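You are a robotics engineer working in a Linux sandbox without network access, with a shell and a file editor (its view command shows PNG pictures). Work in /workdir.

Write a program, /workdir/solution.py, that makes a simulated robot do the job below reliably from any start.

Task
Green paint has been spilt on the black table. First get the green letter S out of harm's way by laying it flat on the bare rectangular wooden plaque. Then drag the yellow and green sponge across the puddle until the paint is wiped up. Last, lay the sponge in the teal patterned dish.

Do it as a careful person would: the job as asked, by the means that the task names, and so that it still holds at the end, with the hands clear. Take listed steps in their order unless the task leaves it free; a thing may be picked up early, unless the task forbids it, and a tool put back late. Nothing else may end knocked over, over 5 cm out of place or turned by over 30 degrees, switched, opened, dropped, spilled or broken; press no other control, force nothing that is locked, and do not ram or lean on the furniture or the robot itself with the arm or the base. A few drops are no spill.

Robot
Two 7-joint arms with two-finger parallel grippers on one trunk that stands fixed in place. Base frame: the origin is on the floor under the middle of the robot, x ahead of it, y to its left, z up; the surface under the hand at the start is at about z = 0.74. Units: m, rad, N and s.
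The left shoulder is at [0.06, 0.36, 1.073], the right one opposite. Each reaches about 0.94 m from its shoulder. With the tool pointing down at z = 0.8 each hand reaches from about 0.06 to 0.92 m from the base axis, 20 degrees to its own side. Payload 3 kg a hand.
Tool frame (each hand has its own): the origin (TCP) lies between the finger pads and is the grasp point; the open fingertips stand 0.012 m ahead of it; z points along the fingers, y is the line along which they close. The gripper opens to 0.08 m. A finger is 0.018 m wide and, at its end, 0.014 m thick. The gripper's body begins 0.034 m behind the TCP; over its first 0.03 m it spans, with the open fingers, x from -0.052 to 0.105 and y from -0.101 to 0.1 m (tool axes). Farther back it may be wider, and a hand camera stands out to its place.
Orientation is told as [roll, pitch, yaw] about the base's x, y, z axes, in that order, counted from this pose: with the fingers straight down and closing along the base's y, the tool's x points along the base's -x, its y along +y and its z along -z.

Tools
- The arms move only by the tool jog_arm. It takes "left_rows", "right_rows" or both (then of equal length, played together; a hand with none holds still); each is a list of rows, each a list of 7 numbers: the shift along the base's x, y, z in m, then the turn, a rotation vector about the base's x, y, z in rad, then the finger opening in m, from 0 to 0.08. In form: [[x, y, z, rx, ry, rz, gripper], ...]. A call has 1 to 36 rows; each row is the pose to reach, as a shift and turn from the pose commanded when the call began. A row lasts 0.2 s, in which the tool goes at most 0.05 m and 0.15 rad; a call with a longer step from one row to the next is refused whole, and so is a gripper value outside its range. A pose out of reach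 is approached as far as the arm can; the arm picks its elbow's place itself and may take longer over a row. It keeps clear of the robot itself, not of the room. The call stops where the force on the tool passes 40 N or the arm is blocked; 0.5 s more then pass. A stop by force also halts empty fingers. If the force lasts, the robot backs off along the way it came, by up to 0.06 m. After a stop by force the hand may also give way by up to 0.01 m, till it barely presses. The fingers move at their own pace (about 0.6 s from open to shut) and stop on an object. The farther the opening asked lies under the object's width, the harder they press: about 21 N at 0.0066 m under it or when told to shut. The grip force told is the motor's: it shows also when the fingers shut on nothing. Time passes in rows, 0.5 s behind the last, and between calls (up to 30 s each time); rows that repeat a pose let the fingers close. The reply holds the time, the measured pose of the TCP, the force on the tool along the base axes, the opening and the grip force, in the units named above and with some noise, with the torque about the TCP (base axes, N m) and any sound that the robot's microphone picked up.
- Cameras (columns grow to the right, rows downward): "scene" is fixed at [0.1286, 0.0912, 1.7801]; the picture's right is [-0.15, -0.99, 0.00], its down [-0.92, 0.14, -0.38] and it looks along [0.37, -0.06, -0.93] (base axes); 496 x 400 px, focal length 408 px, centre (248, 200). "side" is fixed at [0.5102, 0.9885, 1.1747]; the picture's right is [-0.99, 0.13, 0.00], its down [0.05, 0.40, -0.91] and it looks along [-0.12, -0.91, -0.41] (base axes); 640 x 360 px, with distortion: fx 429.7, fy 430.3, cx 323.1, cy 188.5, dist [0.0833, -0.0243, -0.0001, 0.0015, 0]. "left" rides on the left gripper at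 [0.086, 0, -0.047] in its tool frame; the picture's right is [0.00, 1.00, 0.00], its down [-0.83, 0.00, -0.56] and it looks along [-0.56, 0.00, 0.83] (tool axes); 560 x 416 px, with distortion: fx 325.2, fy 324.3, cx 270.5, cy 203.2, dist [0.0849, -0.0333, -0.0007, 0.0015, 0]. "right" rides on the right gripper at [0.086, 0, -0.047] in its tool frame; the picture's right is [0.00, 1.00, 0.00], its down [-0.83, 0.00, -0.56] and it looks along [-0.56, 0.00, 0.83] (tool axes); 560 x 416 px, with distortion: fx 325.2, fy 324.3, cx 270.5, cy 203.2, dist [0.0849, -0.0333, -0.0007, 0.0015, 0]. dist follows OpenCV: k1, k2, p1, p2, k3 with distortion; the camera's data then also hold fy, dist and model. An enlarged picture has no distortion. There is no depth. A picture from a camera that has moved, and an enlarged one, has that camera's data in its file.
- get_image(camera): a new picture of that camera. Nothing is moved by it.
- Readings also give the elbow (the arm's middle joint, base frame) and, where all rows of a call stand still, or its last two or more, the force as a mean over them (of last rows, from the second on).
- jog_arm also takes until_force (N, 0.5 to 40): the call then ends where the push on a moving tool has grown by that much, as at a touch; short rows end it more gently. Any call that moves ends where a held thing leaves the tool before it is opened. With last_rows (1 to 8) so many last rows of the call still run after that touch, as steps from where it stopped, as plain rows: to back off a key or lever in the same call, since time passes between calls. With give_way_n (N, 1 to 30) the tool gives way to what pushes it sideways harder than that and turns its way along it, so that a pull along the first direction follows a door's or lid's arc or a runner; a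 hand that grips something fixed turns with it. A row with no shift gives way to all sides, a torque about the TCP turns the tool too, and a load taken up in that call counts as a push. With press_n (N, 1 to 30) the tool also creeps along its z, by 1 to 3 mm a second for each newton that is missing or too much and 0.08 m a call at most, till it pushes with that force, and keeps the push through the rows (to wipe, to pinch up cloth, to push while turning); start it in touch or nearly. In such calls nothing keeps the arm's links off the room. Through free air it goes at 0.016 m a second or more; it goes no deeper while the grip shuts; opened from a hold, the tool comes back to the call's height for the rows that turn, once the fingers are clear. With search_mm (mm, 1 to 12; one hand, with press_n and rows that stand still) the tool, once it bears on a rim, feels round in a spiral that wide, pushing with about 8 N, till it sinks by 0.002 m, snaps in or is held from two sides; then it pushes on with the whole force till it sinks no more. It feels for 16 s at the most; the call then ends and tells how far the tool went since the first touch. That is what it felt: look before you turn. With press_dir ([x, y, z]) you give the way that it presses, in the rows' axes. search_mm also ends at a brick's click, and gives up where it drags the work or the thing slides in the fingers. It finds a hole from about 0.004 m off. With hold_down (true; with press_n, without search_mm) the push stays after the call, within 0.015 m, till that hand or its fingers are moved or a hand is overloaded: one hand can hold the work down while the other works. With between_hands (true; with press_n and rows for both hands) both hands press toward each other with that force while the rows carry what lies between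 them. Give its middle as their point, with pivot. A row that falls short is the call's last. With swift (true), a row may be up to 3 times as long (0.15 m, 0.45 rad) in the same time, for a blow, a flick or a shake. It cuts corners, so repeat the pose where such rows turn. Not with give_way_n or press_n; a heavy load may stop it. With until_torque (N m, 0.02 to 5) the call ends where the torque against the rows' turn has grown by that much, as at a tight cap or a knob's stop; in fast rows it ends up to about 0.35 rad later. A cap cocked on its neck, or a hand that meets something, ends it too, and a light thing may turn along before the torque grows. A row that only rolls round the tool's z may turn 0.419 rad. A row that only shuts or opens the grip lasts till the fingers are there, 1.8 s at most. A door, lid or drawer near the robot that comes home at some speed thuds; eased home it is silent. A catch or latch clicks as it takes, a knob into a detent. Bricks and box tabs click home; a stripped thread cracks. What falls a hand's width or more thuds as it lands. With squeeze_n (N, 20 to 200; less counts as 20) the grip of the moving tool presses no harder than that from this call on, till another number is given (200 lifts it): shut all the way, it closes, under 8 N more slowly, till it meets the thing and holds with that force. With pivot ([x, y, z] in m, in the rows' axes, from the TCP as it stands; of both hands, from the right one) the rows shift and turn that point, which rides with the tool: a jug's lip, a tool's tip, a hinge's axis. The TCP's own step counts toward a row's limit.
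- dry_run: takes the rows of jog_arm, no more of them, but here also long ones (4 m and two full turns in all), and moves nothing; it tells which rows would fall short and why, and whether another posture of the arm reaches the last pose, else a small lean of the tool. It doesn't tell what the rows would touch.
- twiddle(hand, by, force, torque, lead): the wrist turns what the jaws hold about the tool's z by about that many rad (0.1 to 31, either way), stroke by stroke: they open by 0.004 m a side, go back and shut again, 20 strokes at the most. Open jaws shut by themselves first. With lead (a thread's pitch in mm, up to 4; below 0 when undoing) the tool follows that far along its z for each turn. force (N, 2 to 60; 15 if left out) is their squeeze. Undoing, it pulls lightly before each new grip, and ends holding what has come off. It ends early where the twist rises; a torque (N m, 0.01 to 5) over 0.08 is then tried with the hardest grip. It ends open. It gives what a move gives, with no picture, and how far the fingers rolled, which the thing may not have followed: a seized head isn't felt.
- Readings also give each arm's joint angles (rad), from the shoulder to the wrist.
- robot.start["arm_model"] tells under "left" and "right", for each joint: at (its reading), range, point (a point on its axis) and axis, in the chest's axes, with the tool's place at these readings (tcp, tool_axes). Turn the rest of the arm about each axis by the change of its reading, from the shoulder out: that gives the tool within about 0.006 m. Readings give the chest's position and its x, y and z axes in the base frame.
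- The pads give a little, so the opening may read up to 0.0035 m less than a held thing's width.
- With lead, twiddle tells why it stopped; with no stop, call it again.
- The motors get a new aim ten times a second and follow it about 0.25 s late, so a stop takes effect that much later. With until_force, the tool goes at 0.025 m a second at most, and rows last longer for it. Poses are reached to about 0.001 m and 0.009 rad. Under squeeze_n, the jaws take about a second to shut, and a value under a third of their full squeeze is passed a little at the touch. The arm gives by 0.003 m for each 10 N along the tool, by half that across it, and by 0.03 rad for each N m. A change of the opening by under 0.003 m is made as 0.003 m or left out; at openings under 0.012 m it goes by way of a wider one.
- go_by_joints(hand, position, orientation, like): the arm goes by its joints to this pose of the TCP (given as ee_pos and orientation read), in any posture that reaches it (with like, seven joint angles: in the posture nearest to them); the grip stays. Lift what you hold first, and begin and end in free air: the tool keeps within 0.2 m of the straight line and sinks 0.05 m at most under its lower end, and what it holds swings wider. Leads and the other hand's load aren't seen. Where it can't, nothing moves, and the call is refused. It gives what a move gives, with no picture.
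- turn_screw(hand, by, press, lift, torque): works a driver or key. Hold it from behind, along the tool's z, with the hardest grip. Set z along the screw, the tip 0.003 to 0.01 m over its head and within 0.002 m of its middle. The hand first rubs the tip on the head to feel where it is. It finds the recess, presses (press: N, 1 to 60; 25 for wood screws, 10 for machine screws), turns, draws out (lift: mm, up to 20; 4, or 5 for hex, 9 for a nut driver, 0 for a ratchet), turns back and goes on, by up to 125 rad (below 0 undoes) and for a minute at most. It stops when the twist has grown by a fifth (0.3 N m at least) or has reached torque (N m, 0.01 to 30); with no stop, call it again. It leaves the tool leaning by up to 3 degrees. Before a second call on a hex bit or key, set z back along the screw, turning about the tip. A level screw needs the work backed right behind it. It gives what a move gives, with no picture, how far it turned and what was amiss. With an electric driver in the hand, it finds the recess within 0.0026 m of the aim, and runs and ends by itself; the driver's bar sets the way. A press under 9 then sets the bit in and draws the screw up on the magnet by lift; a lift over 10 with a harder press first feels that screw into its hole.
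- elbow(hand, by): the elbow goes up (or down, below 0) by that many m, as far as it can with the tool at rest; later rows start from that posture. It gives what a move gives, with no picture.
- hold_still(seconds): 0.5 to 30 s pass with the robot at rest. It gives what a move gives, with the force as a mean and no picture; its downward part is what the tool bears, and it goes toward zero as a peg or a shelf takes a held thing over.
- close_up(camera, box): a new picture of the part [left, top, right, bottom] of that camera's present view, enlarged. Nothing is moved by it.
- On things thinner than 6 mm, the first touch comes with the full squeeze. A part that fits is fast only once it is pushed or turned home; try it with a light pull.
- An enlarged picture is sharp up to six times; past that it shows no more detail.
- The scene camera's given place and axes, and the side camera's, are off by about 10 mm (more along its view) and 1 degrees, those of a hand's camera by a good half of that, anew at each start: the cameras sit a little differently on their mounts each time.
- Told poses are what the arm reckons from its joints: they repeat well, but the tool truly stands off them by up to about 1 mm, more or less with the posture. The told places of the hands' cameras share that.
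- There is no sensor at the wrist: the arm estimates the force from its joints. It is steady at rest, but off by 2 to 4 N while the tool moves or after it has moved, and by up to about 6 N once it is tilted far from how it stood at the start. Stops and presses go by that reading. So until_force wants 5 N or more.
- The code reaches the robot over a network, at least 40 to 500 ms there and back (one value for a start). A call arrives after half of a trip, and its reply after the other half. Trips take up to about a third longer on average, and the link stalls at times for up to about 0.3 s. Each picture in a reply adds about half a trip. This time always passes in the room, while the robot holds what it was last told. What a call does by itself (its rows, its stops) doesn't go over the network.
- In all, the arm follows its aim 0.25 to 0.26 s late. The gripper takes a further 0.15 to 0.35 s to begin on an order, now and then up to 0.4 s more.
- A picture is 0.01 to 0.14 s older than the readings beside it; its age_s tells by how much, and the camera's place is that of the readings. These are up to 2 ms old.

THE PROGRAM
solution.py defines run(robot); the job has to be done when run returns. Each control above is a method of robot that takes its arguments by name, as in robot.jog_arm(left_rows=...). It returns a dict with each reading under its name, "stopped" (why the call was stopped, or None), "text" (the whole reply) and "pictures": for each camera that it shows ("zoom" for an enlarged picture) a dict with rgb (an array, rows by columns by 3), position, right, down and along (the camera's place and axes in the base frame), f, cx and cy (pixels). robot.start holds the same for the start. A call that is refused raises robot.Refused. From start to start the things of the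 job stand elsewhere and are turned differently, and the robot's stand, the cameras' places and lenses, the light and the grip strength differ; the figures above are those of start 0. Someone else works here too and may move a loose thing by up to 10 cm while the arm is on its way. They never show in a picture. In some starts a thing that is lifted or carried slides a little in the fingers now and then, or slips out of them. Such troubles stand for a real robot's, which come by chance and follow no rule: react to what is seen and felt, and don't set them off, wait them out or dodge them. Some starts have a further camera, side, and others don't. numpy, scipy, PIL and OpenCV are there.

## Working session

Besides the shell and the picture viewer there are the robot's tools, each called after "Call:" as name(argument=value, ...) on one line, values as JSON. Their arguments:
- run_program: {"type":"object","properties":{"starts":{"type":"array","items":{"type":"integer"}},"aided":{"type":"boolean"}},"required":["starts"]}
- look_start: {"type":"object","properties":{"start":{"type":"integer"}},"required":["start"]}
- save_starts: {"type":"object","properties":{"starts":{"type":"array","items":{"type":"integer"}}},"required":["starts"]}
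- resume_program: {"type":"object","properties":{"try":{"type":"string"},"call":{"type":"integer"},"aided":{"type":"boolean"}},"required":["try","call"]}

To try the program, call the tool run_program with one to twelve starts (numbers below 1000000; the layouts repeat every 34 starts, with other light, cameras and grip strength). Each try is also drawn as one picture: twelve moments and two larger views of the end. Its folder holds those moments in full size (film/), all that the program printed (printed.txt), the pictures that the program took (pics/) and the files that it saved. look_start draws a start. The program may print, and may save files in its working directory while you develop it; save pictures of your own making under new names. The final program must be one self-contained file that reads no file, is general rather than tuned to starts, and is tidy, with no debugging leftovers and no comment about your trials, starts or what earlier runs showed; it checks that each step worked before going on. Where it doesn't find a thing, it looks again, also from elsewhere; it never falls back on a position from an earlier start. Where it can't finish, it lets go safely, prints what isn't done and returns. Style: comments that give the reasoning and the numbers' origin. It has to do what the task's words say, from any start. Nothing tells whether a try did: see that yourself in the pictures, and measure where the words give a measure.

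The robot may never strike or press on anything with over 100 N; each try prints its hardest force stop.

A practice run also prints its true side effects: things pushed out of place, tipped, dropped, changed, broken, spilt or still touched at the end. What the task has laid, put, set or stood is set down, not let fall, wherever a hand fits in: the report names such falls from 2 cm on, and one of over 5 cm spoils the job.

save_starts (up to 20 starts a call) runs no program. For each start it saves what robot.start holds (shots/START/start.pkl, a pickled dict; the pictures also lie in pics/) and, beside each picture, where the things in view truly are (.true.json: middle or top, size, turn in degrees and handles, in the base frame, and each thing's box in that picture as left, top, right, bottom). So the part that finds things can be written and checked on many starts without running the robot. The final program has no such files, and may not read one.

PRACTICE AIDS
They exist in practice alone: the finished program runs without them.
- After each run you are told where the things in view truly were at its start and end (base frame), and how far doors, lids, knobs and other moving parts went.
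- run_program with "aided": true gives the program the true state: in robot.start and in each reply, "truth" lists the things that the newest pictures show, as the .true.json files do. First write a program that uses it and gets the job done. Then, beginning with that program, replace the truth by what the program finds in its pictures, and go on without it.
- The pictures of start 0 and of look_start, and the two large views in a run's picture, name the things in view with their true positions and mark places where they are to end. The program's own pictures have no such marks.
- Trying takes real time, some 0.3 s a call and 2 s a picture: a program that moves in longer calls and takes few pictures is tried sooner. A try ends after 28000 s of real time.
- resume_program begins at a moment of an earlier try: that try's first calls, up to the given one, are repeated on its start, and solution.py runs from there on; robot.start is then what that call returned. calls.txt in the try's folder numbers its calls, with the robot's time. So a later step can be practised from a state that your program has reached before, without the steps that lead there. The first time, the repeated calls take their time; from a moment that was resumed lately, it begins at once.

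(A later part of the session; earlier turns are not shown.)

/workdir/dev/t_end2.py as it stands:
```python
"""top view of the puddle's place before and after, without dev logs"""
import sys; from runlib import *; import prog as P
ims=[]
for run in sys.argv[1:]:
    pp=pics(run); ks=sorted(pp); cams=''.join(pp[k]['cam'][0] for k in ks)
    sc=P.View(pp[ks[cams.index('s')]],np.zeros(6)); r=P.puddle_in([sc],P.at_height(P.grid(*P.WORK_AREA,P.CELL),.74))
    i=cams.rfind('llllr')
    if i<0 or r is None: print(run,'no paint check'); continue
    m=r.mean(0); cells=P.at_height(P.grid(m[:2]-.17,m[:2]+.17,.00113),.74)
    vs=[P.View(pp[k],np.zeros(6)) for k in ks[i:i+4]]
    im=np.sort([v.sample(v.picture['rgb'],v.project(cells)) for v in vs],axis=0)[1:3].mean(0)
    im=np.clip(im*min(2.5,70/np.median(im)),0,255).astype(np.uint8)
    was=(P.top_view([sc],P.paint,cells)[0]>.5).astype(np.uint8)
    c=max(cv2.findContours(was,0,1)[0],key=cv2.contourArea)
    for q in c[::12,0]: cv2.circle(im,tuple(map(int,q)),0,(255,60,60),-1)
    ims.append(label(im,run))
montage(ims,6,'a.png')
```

View /workdir/dev/a.png

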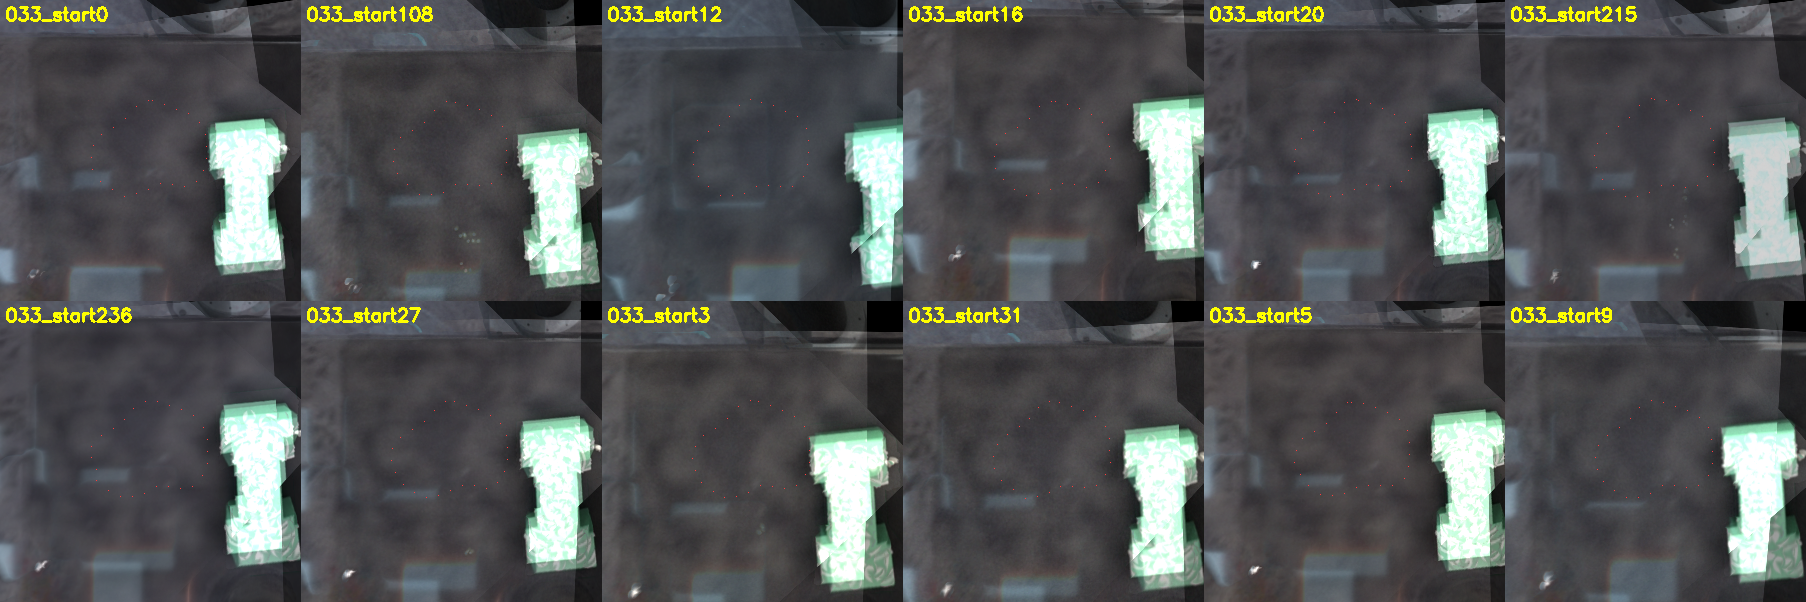

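Call:
run_program(starts=[252,253,254,255,256,257,258,259,260,261,262,263])

```text
start 252: the program ran to its end; ended at 375 s after 152 calls; force stops 0; side effects: none; picture: runs/034_start252/film.png
truly, at the start (base frame, m): daisy letter middle [0.688, 0.024, 0.758], turned -90.0 degrees; bare plaque middle [0.453, 0.345, 0.749], turned 94.0 degrees; sponge middle [0.457, -0.193, 0.756]; patterned dish top [0.48, -0.371, 0.745], turned -86.0 degrees; stencilled serif letter middle [0.563, 0.156, 0.755], turned -90.0 degrees; flowered mug middle [0.761, -0.145, 0.791], turned -154.0 degrees; filler crumb middle [0.519, 0.202, 0.741], turned -90.0 degrees; patterned dish middle [0.48, -0.371, 0.75], turned -86.0 degrees; tub lid middle [0.754, 0.16, 0.789], turned -144.0 degrees; filler crumb middle [0.662, -0.082, 0.741], turned -39.0 degrees; mosaic letter middle [0.668, 0.322, 0.755], turned -90.0 degrees; filler tub middle [0.754, 0.16, 0.765], turned -144.0 degrees; painted crate middle [0.93, -0.389, 0.829], turned -150.0 degrees; jar lid middle [0.878, 0.082, 0.805], turned -97.0 degrees; stencilled tee letter middle [0.665, 0.449, 0.755], turned -90.0 degrees; mint paint jar middle [0.878, 0.082, 0.775], turned -97.0 degrees
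truly, at the end (base frame, m): daisy letter middle [0.452, 0.344, 0.776], turned 5.0 degrees; bare plaque middle [0.453, 0.345, 0.749], turned 94.0 degrees; sponge middle [0.479, -0.371, 0.761]; patterned dish top [0.48, -0.371, 0.745], turned -86.0 degrees; patterned dish middle [0.48, -0.371, 0.75], turned -86.0 degrees; stencilled tee letter middle [0.665, 0.449, 0.755], turned -90.0 degrees
truly, parts that move: phone cover turns from 0 (shut) to 175 (open) degrees: -0 at the start, -0 to -0 on the way, -0 at the end
Done.

start 253: the program ran to its end; ended at 420 s after 159 calls; force stops 0; side effects: none; picture: runs/034_start253/film.png
truly, at the start (base frame, m): daisy letter middle [0.638, 0.024, 0.758], turned -90.0 degrees; bare plaque middle [0.457, 0.407, 0.749], turned 93.0 degrees; sponge middle [0.513, -0.169, 0.756]; patterned dish top [0.388, -0.376, 0.745], turned -83.0 degrees; tub lid middle [0.704, 0.16, 0.789], turned -144.0 degrees; filler tub middle [0.704, 0.16, 0.765], turned -144.0 degrees; mosaic letter middle [0.618, 0.322, 0.755], turned -90.0 degrees; flowered mug middle [0.711, -0.145, 0.791], turned -154.0 degrees; stencilled serif letter middle [0.513, 0.156, 0.755], turned -90.0 degrees; jar lid middle [0.828, 0.082, 0.805], turned -97.0 degrees; jar lid middle [0.867, 0.334, 0.819], turned -155.0 degrees; filler crumb middle [0.612, -0.082, 0.741], turned -39.0 degrees; stencilled tee letter middle [0.615, 0.449, 0.755], turned -90.0 degrees; mint paint jar middle [0.828, 0.082, 0.775], turned -97.0 degrees; sage paint jar middle [0.867, 0.334, 0.782], turned -155.0 degrees; black paintbrush middle [0.943, 0.178, 0.829], turned -129.0 degrees
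truly, at the end (base frame, m): daisy letter middle [0.456, 0.406, 0.776], turned 3.0 degrees; bare plaque middle [0.457, 0.407, 0.749], turned 93.0 degrees; sponge middle [0.387, -0.376, 0.761]; patterned dish top [0.388, -0.376, 0.745], turned -83.0 degrees; filler crumb middle [0.536, 0.539, 0.741], turned 14.0 degrees; stencilled tee letter middle [0.615, 0.449, 0.755], turned -90.0 degrees; patterned dish middle [0.388, -0.376, 0.75], turned -83.0 degrees; mosaic letter middle [0.618, 0.322, 0.755], turned -90.0 degrees
truly, parts that move: phone cover turns from 0 (shut) to 175 (open) degrees: -0 at the start, -0 to -0 on the way, -0 at the end
Done.

start 254: the program ran to its end; ended at 497 s after 230 calls; force stops 0; side effects: none; picture: runs/034_start254/film.png
truly, at the start (base frame, m): daisy letter middle [0.722, 0.005, 0.758], turned 95.0 degrees; bare plaque middle [0.463, 0.39, 0.749], turned 90.0 degrees; sponge middle [0.447, -0.118, 0.756]; patterned dish top [0.478, -0.417, 0.745], turned 81.0 degrees; stencilled serif letter middle [0.563, 0.156, 0.755], turned -90.0 degrees; patterned dish middle [0.478, -0.417, 0.75], turned 81.0 degrees; filler crumb middle [0.519, 0.202, 0.741], turned -90.0 degrees; tub lid middle [0.754, 0.16, 0.789], turned -144.0 degrees; flowered mug middle [0.761, -0.145, 0.791], turned -154.0 degrees; filler crumb middle [0.662, -0.082, 0.741], turned -39.0 degrees; filler tub middle [0.754, 0.16, 0.765], turned -144.0 degrees; mosaic letter middle [0.668, 0.322, 0.755], turned -90.0 degrees; jar lid middle [0.878, 0.082, 0.805], turned -97.0 degrees; mint paint jar middle [0.878, 0.082, 0.775], turned -97.0 degrees; stencilled tee letter middle [0.665, 0.449, 0.755], turned -90.0 degrees
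truly, at the end (base frame, m): daisy letter middle [0.464, 0.39, 0.776], turned -177.0 degrees; bare plaque middle [0.463, 0.39, 0.749], turned 90.0 degrees; sponge middle [0.477, -0.416, 0.761]; patterned dish top [0.478, -0.417, 0.745], turned 81.0 degrees; filler crumb middle [0.586, 0.539, 0.741], turned 14.0 degrees; patterned dish middle [0.478, -0.417, 0.75], turned 81.0 degrees; stencilled tee letter middle [0.665, 0.449, 0.755], turned -90.0 degrees
truly, parts that move: phone cover turns from 0 (shut) to 175 (open) degrees: -0 at the start, -0 to -0 on the way, -0 at the end
the letter S slipped out of the fingers
the letter S slipped out of the fingers
Done.

start 255: the program ran to its end; ended at 482 s after 203 calls; force stops 0; side effects: none; picture: runs/034_start255/film.png
truly, at the start (base frame, m): daisy letter middle [0.64, 0.014, 0.758], turned -96.0 degrees; bare plaque middle [0.423, 0.407, 0.749], turned 54.0 degrees; sponge middle [0.47, -0.14, 0.756]; patterned dish top [0.395, -0.394, 0.745], turned -92.0 degrees; mosaic letter middle [0.618, 0.322, 0.755], turned -90.0 degrees; stencilled serif letter middle [0.513, 0.156, 0.755], turned -90.0 degrees; tub lid middle [0.704, 0.16, 0.789], turned -144.0 degrees; flowered mug middle [0.711, -0.145, 0.791], turned -154.0 degrees; filler tub middle [0.704, 0.16, 0.765], turned -144.0 degrees; filler crumb middle [0.612, -0.082, 0.741], turned -39.0 degrees; stencilled tee letter middle [0.615, 0.449, 0.755], turned -90.0 degrees; patterned dish middle [0.395, -0.394, 0.75], turned -92.0 degrees; jar lid middle [0.867, 0.334, 0.819], turned -155.0 degrees; jar lid middle [0.828, 0.082, 0.805], turned -97.0 degrees; sage paint jar middle [0.867, 0.334, 0.782], turned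 -155.0 degrees; mint paint jar middle [0.828, 0.082, 0.775], turned -97.0 degrees
truly, at the end (base frame, m): daisy letter middle [0.422, 0.407, 0.776], turned -35.0 degrees; bare plaque middle [0.423, 0.407, 0.749], turned 54.0 degrees; sponge middle [0.395, -0.394, 0.761]; patterned dish top [0.395, -0.394, 0.745], turned -92.0 degrees; filler crumb middle [0.536, 0.539, 0.741], turned 14.0 degrees; patterned dish middle [0.395, -0.394, 0.75], turned -92.0 degrees; stencilled tee letter middle [0.615, 0.449, 0.755], turned -90.0 degrees; mosaic letter middle [0.618, 0.322, 0.755], turned -90.0 degrees
truly, parts that move: phone cover turns from 0 (shut) to 175 (open) degrees: -0 at the start, -0 to -0 on the way, -0 at the end
the letter S has moved
the letter S slipped out of the fingers
Done.

start 256: the program ran to its end; ended at 413 s after 162 calls; force stops 0; side effects: none; picture: runs/034_start256/film.png
truly, at the start (base frame, m): daisy letter middle [0.638, 0.074, 0.758], turned -90.0 degrees; bare plaque middle [0.426, 0.399, 0.749], turned 61.0 degrees; sponge middle [0.457, -0.108, 0.756]; patterned dish top [0.418, -0.323, 0.745], turned 52.0 degrees; stencilled serif letter middle [0.513, 0.206, 0.755], turned -90.0 degrees; flowered mug middle [0.711, -0.095, 0.791], turned -154.0 degrees; filler crumb middle [0.469, 0.252, 0.741], turned -90.0 degrees; mosaic letter middle [0.618, 0.372, 0.755], turned -90.0 degrees; filler crumb middle [0.612, -0.032, 0.741], turned -39.0 degrees; tub lid middle [0.704, 0.21, 0.789], turned -144.0 degrees; patterned dish middle [0.418, -0.323, 0.75], turned 52.0 degrees; filler tub middle [0.704, 0.21, 0.765], turned -144.0 degrees; stencilled tee letter middle [0.615, 0.499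, 0.755], turned -90.0 degrees; jar lid middle [0.828, 0.132, 0.805], turned -97.0 degrees; jar lid middle [0.867, 0.384, 0.819], turned -155.0 degrees; mint paint jar middle [0.828, 0.132, 0.775], turned -97.0 degrees
truly, at the end (base frame, m): daisy letter middle [0.425, 0.399, 0.776], turned -29.0 degrees; bare plaque middle [0.426, 0.399, 0.749], turned 61.0 degrees; sponge middle [0.418, -0.324, 0.761]; patterned dish top [0.418, -0.323, 0.745], turned 52.0 degrees; stencilled tee letter middle [0.615, 0.499, 0.755], turned -90.0 degrees; mosaic letter middle [0.618, 0.372, 0.755], turned -90.0 degrees; patterned dish middle [0.418, -0.323, 0.75], turned 52.0 degrees
truly, parts that move: phone cover turns from 0 (shut) to 175 (open) degrees: -0 at the start, -0 to -0 on the way, -0 at the end
Done.

start 257: the program ran to its end; ended at 420 s after 160 calls; force stops 0; side effects: none; picture: runs/034_start257/film.png
truly, at the start (base frame, m): daisy letter middle [0.638, 0.074, 0.758], turned -90.0 degrees; bare plaque middle [0.408, 0.418, 0.749], turned 179.0 degrees; sponge middle [0.411, -0.076, 0.756]; patterned dish top [0.465, -0.299, 0.745], turned -88.0 degrees; flowered mug middle [0.711, -0.095, 0.791], turned -154.0 degrees; patterned dish middle [0.465, -0.299, 0.75], turned -88.0 degrees; filler crumb middle [0.612, -0.032, 0.741], turned -39.0 degrees; tub lid middle [0.704, 0.21, 0.789], turned -144.0 degrees; mosaic letter middle [0.618, 0.372, 0.755], turned -90.0 degrees; filler tub middle [0.704, 0.21, 0.765], turned -144.0 degrees; painted crate middle [0.88, -0.339, 0.829], turned -150.0 degrees; stencilled serif letter middle [0.513, 0.206, 0.755], turned -90.0 degrees; jar lid middle [0.867, 0.384, 0.819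], turned -155.0 degrees; stencilled tee letter middle [0.615, 0.499, 0.755], turned -90.0 degrees; jar lid middle [0.828, 0.132, 0.805], turned -97.0 degrees; sage paint jar middle [0.867, 0.384, 0.782], turned -155.0 degrees
truly, at the end (base frame, m): daisy letter middle [0.408, 0.419, 0.776], turned -91.0 degrees; bare plaque middle [0.408, 0.418, 0.749], turned 179.0 degrees; sponge middle [0.465, -0.284, 0.761]; patterned dish top [0.465, -0.299, 0.745], turned -88.0 degrees; stencilled tee letter middle [0.615, 0.499, 0.755], turned -90.0 degrees; mosaic letter middle [0.618, 0.372, 0.755], turned -90.0 degrees; patterned dish middle [0.465, -0.299, 0.75], turned -88.0 degrees
truly, parts that move: phone cover turns from 0 (shut) to 175 (open) degrees: -0 at the start, -0 to -0 on the way, -0 at the end
Done.

start 258: the program ran to its end; ended at 396 s after 150 calls; force stops 0; side effects: none; picture: runs/034_start258/film.png
truly, at the start (base frame, m): daisy letter middle [0.688, 0.024, 0.758], turned -90.0 degrees; bare plaque middle [0.478, 0.422, 0.749], turned 106.0 degrees; sponge middle [0.462, -0.129, 0.756]; patterned dish top [0.544, -0.373, 0.745], turned 86.0 degrees; stencilled serif letter middle [0.563, 0.156, 0.755], turned -90.0 degrees; filler crumb middle [0.519, 0.202, 0.741], turned -90.0 degrees; flowered mug middle [0.761, -0.145, 0.791], turned -154.0 degrees; filler crumb middle [0.662, -0.082, 0.741], turned -39.0 degrees; patterned dish middle [0.544, -0.373, 0.75], turned 86.0 degrees; tub lid middle [0.754, 0.16, 0.789], turned -144.0 degrees; mosaic letter middle [0.668, 0.322, 0.755], turned -90.0 degrees; filler tub middle [0.754, 0.16, 0.765], turned -144.0 degrees; stencilled tee letter middle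 [0.665, 0.449, 0.755], turned -90.0 degrees; jar lid middle [0.878, 0.082, 0.805], turned -97.0 degrees; mint paint jar middle [0.878, 0.082, 0.775], turned -97.0 degrees; jar lid middle [0.917, 0.334, 0.819], turned -155.0 degrees
truly, at the end (base frame, m): daisy letter middle [0.477, 0.421, 0.776], turned 19.0 degrees; bare plaque middle [0.478, 0.422, 0.749], turned 106.0 degrees; sponge middle [0.547, -0.33, 0.761]; patterned dish top [0.544, -0.373, 0.745], turned 86.0 degrees; filler crumb middle [0.586, 0.539, 0.741], turned 14.0 degrees; patterned dish middle [0.544, -0.373, 0.75], turned 86.0 degrees; stencilled tee letter middle [0.665, 0.449, 0.755], turned -90.0 degrees
truly, parts that move: phone cover turns from 0 (shut) to 175 (open) degrees: -0 at the start, -0 to -0 on the way, -0 at the end
Done.

start 259: the program ran to its end; ended at 395 s after 166 calls; force stops 0; side effects: none; picture: runs/034_start259/film.png
truly, at the start (base frame, m): daisy letter middle [0.671, 0.02, 0.758], turned 91.0 degrees; bare plaque middle [0.495, 0.388, 0.749], turned 68.0 degrees; sponge middle [0.469, -0.11, 0.756]; patterned dish top [0.471, -0.429, 0.745], turned 75.0 degrees; stencilled serif letter middle [0.563, 0.156, 0.755], turned -90.0 degrees; tub lid middle [0.754, 0.16, 0.789], turned -144.0 degrees; mosaic letter middle [0.668, 0.322, 0.755], turned -90.0 degrees; filler tub middle [0.754, 0.16, 0.765], turned -144.0 degrees; filler crumb middle [0.662, -0.082, 0.741], turned -39.0 degrees; flowered mug middle [0.761, -0.145, 0.791], turned -154.0 degrees; jar lid middle [0.878, 0.082, 0.805], turned -97.0 degrees; stencilled tee letter middle [0.665, 0.449, 0.755], turned -90.0 degrees; patterned dish middle [0.471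, -0.429, 0.75], turned 75.0 degrees; mint paint jar middle [0.878, 0.082, 0.775], turned -97.0 degrees; jar lid middle [0.917, 0.334, 0.819], turned -155.0 degrees; sage paint jar middle [0.917, 0.334, 0.782], turned -155.0 degrees
truly, at the end (base frame, m): daisy letter middle [0.497, 0.388, 0.776], turned 160.0 degrees; bare plaque middle [0.496, 0.388, 0.749], turned 68.0 degrees; sponge middle [0.473, -0.429, 0.761]; patterned dish top [0.471, -0.429, 0.745], turned 75.0 degrees; filler crumb middle [0.586, 0.539, 0.741], turned 14.0 degrees; patterned dish middle [0.471, -0.429, 0.75], turned 75.0 degrees; stencilled tee letter middle [0.665, 0.449, 0.755], turned -90.0 degrees
truly, parts that move: phone cover turns from 0 (shut) to 175 (open) degrees: -0 at the start, -0 to -0 on the way, -0 at the end
Done.

start 260: the program ran to its end; ended at 418 s after 162 calls; force stops 0; side effects: none; picture: runs/034_start260/film.png
truly, at the start (base frame, m): daisy letter middle [0.638, 0.024, 0.758], turned -90.0 degrees; bare plaque middle [0.412, 0.361, 0.749], turned -5.0 degrees; sponge middle [0.405, -0.122, 0.756]; patterned dish top [0.401, -0.39, 0.745], turned -84.0 degrees; patterned dish middle [0.401, -0.39, 0.75], turned -84.0 degrees; stencilled serif letter middle [0.513, 0.157, 0.755], turned -90.0 degrees; filler crumb middle [0.469, 0.202, 0.741], turned -90.0 degrees; tub lid middle [0.704, 0.161, 0.789], turned -144.0 degrees; flowered mug middle [0.711, -0.145, 0.791], turned -154.0 degrees; filler crumb middle [0.612, -0.082, 0.741], turned -39.0 degrees; mosaic letter middle [0.618, 0.323, 0.755], turned -90.0 degrees; filler tub middle [0.704, 0.161, 0.765], turned -144.0 degrees; jar lid middle [0.828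, 0.083, 0.805], turned -97.0 degrees; stencilled tee letter middle [0.615, 0.449, 0.755], turned -90.0 degrees; mint paint jar middle [0.828, 0.083, 0.775], turned -97.0 degrees
truly, at the end (base frame, m): daisy letter middle [0.412, 0.363, 0.776], turned -92.0 degrees; bare plaque middle [0.412, 0.361, 0.749], turned -5.0 degrees; sponge middle [0.402, -0.39, 0.761]; patterned dish top [0.401, -0.39, 0.745], turned -84.0 degrees; patterned dish middle [0.401, -0.39, 0.75], turned -84.0 degrees; stencilled tee letter middle [0.615, 0.449, 0.755], turned -90.0 degrees; mosaic letter middle [0.618, 0.323, 0.755], turned -90.0 degrees
truly, parts that move: phone cover turns from 0 (shut) to 175 (open) degrees: -0 at the start, -0 to -0 on the way, -0 at the end
Done.

start 261: the program ran to its end; ended at 361 s after 149 calls; force stops 0; side effects: none; picture: runs/034_start261/film.png
truly, at the start (base frame, m): daisy letter middle [0.588, 0.024, 0.758], turned -90.0 degrees; bare plaque middle [0.36, 0.402, 0.749], turned -6.0 degrees; sponge middle [0.382, -0.149, 0.756]; patterned dish top [0.383, -0.348, 0.745], turned -150.0 degrees; flowered mug middle [0.661, -0.145, 0.791], turned -154.0 degrees; tub lid middle [0.654, 0.16, 0.789], turned -144.0 degrees; stencilled serif letter middle [0.463, 0.157, 0.755], turned -90.0 degrees; filler tub middle [0.654, 0.16, 0.765], turned -144.0 degrees; mosaic letter middle [0.568, 0.323, 0.755], turned -90.0 degrees; filler crumb middle [0.562, -0.082, 0.741], turned -39.0 degrees; patterned dish middle [0.383, -0.348, 0.75], turned -150.0 degrees; jar lid middle [0.778, 0.082, 0.805], turned -97.0 degrees; painted crate middle [0.83, -0.389, 0.829], turned -150.0 degrees; jar lid middle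 [0.817, 0.334, 0.819], turned -155.0 degrees; mint paint jar middle [0.778, 0.082, 0.775], turned -97.0 degrees; stencilled tee letter middle [0.565, 0.449, 0.755], turned -90.0 degrees
truly, at the end (base frame, m): daisy letter middle [0.358, 0.402, 0.776], turned -96.0 degrees; bare plaque middle [0.36, 0.402, 0.749], turned -6.0 degrees; sponge middle [0.383, -0.347, 0.761]; patterned dish top [0.383, -0.348, 0.745], turned -150.0 degrees; filler crumb middle [0.486, 0.539, 0.741], turned 14.0 degrees; stencilled tee letter middle [0.565, 0.449, 0.755], turned -90.0 degrees; patterned dish middle [0.383, -0.348, 0.75], turned -150.0 degrees; mosaic letter middle [0.568, 0.323, 0.755], turned -90.0 degrees
truly, parts that move: phone cover turns from 0 (shut) to 175 (open) degrees: -0 at the start, -0 to -0 on the way, -0 at the end
Done.

start 262: the program ran to its end; ended at 408 s after 166 calls; force stops 0; side effects: none; picture: runs/034_start262/film.png
truly, at the start (base frame, m): daisy letter middle [0.688, 0.074, 0.758], turned -90.0 degrees; bare plaque middle [0.457, 0.423, 0.749], turned -90.0 degrees; sponge middle [0.454, -0.108, 0.756]; patterned dish top [0.484, -0.351, 0.745], turned 10.0 degrees; filler crumb middle [0.519, 0.252, 0.741], turned -90.0 degrees; stencilled serif letter middle [0.563, 0.206, 0.755], turned -90.0 degrees; patterned dish middle [0.484, -0.351, 0.75], turned 10.0 degrees; flowered mug middle [0.761, -0.095, 0.791], turned -154.0 degrees; mosaic letter middle [0.668, 0.372, 0.755], turned -90.0 degrees; painted crate middle [0.93, -0.339, 0.829], turned -150.0 degrees; tub lid middle [0.754, 0.21, 0.789], turned -144.0 degrees; filler crumb middle [0.662, -0.032, 0.741], turned -39.0 degrees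; filler tub middle [0.754, 0.21, 0.765], turned -144.0 degrees; stencilled tee letter middle [0.665, 0.499, 0.755], turned -90.0 degrees
truly, at the end (base frame, m): daisy letter middle [0.454, 0.424, 0.776], turned 2.0 degrees; bare plaque middle [0.457, 0.423, 0.749], turned -90.0 degrees; sponge middle [0.484, -0.35, 0.761]; patterned dish top [0.484, -0.351, 0.745], turned 10.0 degrees; filler crumb middle [0.586, 0.589, 0.741], turned 14.0 degrees; stencilled tee letter middle [0.665, 0.499, 0.755], turned -90.0 degrees; patterned dish middle [0.484, -0.351, 0.75], turned 10.0 degrees; mosaic letter middle [0.668, 0.372, 0.755], turned -90.0 degrees
truly, parts that move: phone cover turns from 0 (shut) to 175 (open) degrees: -0 at the start, -0 to -0 on the way, -0 at the end
Done.

start 263: the program ran to its end; ended at 396 s after 149 calls; force stops 0; side effects: none; picture: runs/034_start263/film.png
truly, at the start (base frame, m): daisy letter middle [0.71, 0.058, 0.758], turned -83.0 degrees; bare plaque middle [0.506, 0.451, 0.749], turned 172.0 degrees; sponge middle [0.533, -0.079, 0.756]; patterned dish top [0.54, -0.392, 0.745], turned 104.0 degrees; stencilled serif letter middle [0.613, 0.207, 0.755], turned -90.0 degrees; filler crumb middle [0.569, 0.252, 0.741], turned -90.0 degrees; mosaic letter middle [0.718, 0.373, 0.755], turned -90.0 degrees; tub lid middle [0.804, 0.211, 0.789], turned -144.0 degrees; patterned dish middle [0.54, -0.392, 0.75], turned 104.0 degrees; filler tub middle [0.804, 0.211, 0.765], turned -144.0 degrees; flowered mug middle [0.811, -0.095, 0.791], turned -154.0 degrees; filler crumb middle [0.712, -0.032, 0.741], turned -39.0 degrees; stencilled tee letter middle [0.715, 0.499, 0.755], turned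 -90.0 degrees; jar lid middle [0.928, 0.133, 0.805], turned -97.0 degrees
truly, at the end (base frame, m): daisy letter middle [0.505, 0.452, 0.776], turned -98.0 degrees; bare plaque middle [0.506, 0.451, 0.749], turned 172.0 degrees; sponge middle [0.54, -0.392, 0.761]; patterned dish top [0.54, -0.392, 0.745], turned 104.0 degrees; filler crumb middle [0.636, 0.589, 0.741], turned 14.0 degrees; patterned dish middle [0.54, -0.392, 0.75], turned 104.0 degrees; stencilled tee letter middle [0.715, 0.499, 0.755], turned -90.0 degrees
truly, parts that move: phone cover turns from 0 (shut) to 175 (open) degrees: -0 at the start, -0 to -0 on the way, -0 at the end
Done.
```

```bash
cd /workdir/dev && python t_end2.py $(cd ../runs; ls -d 034_*)
```

```text
(no output)
```

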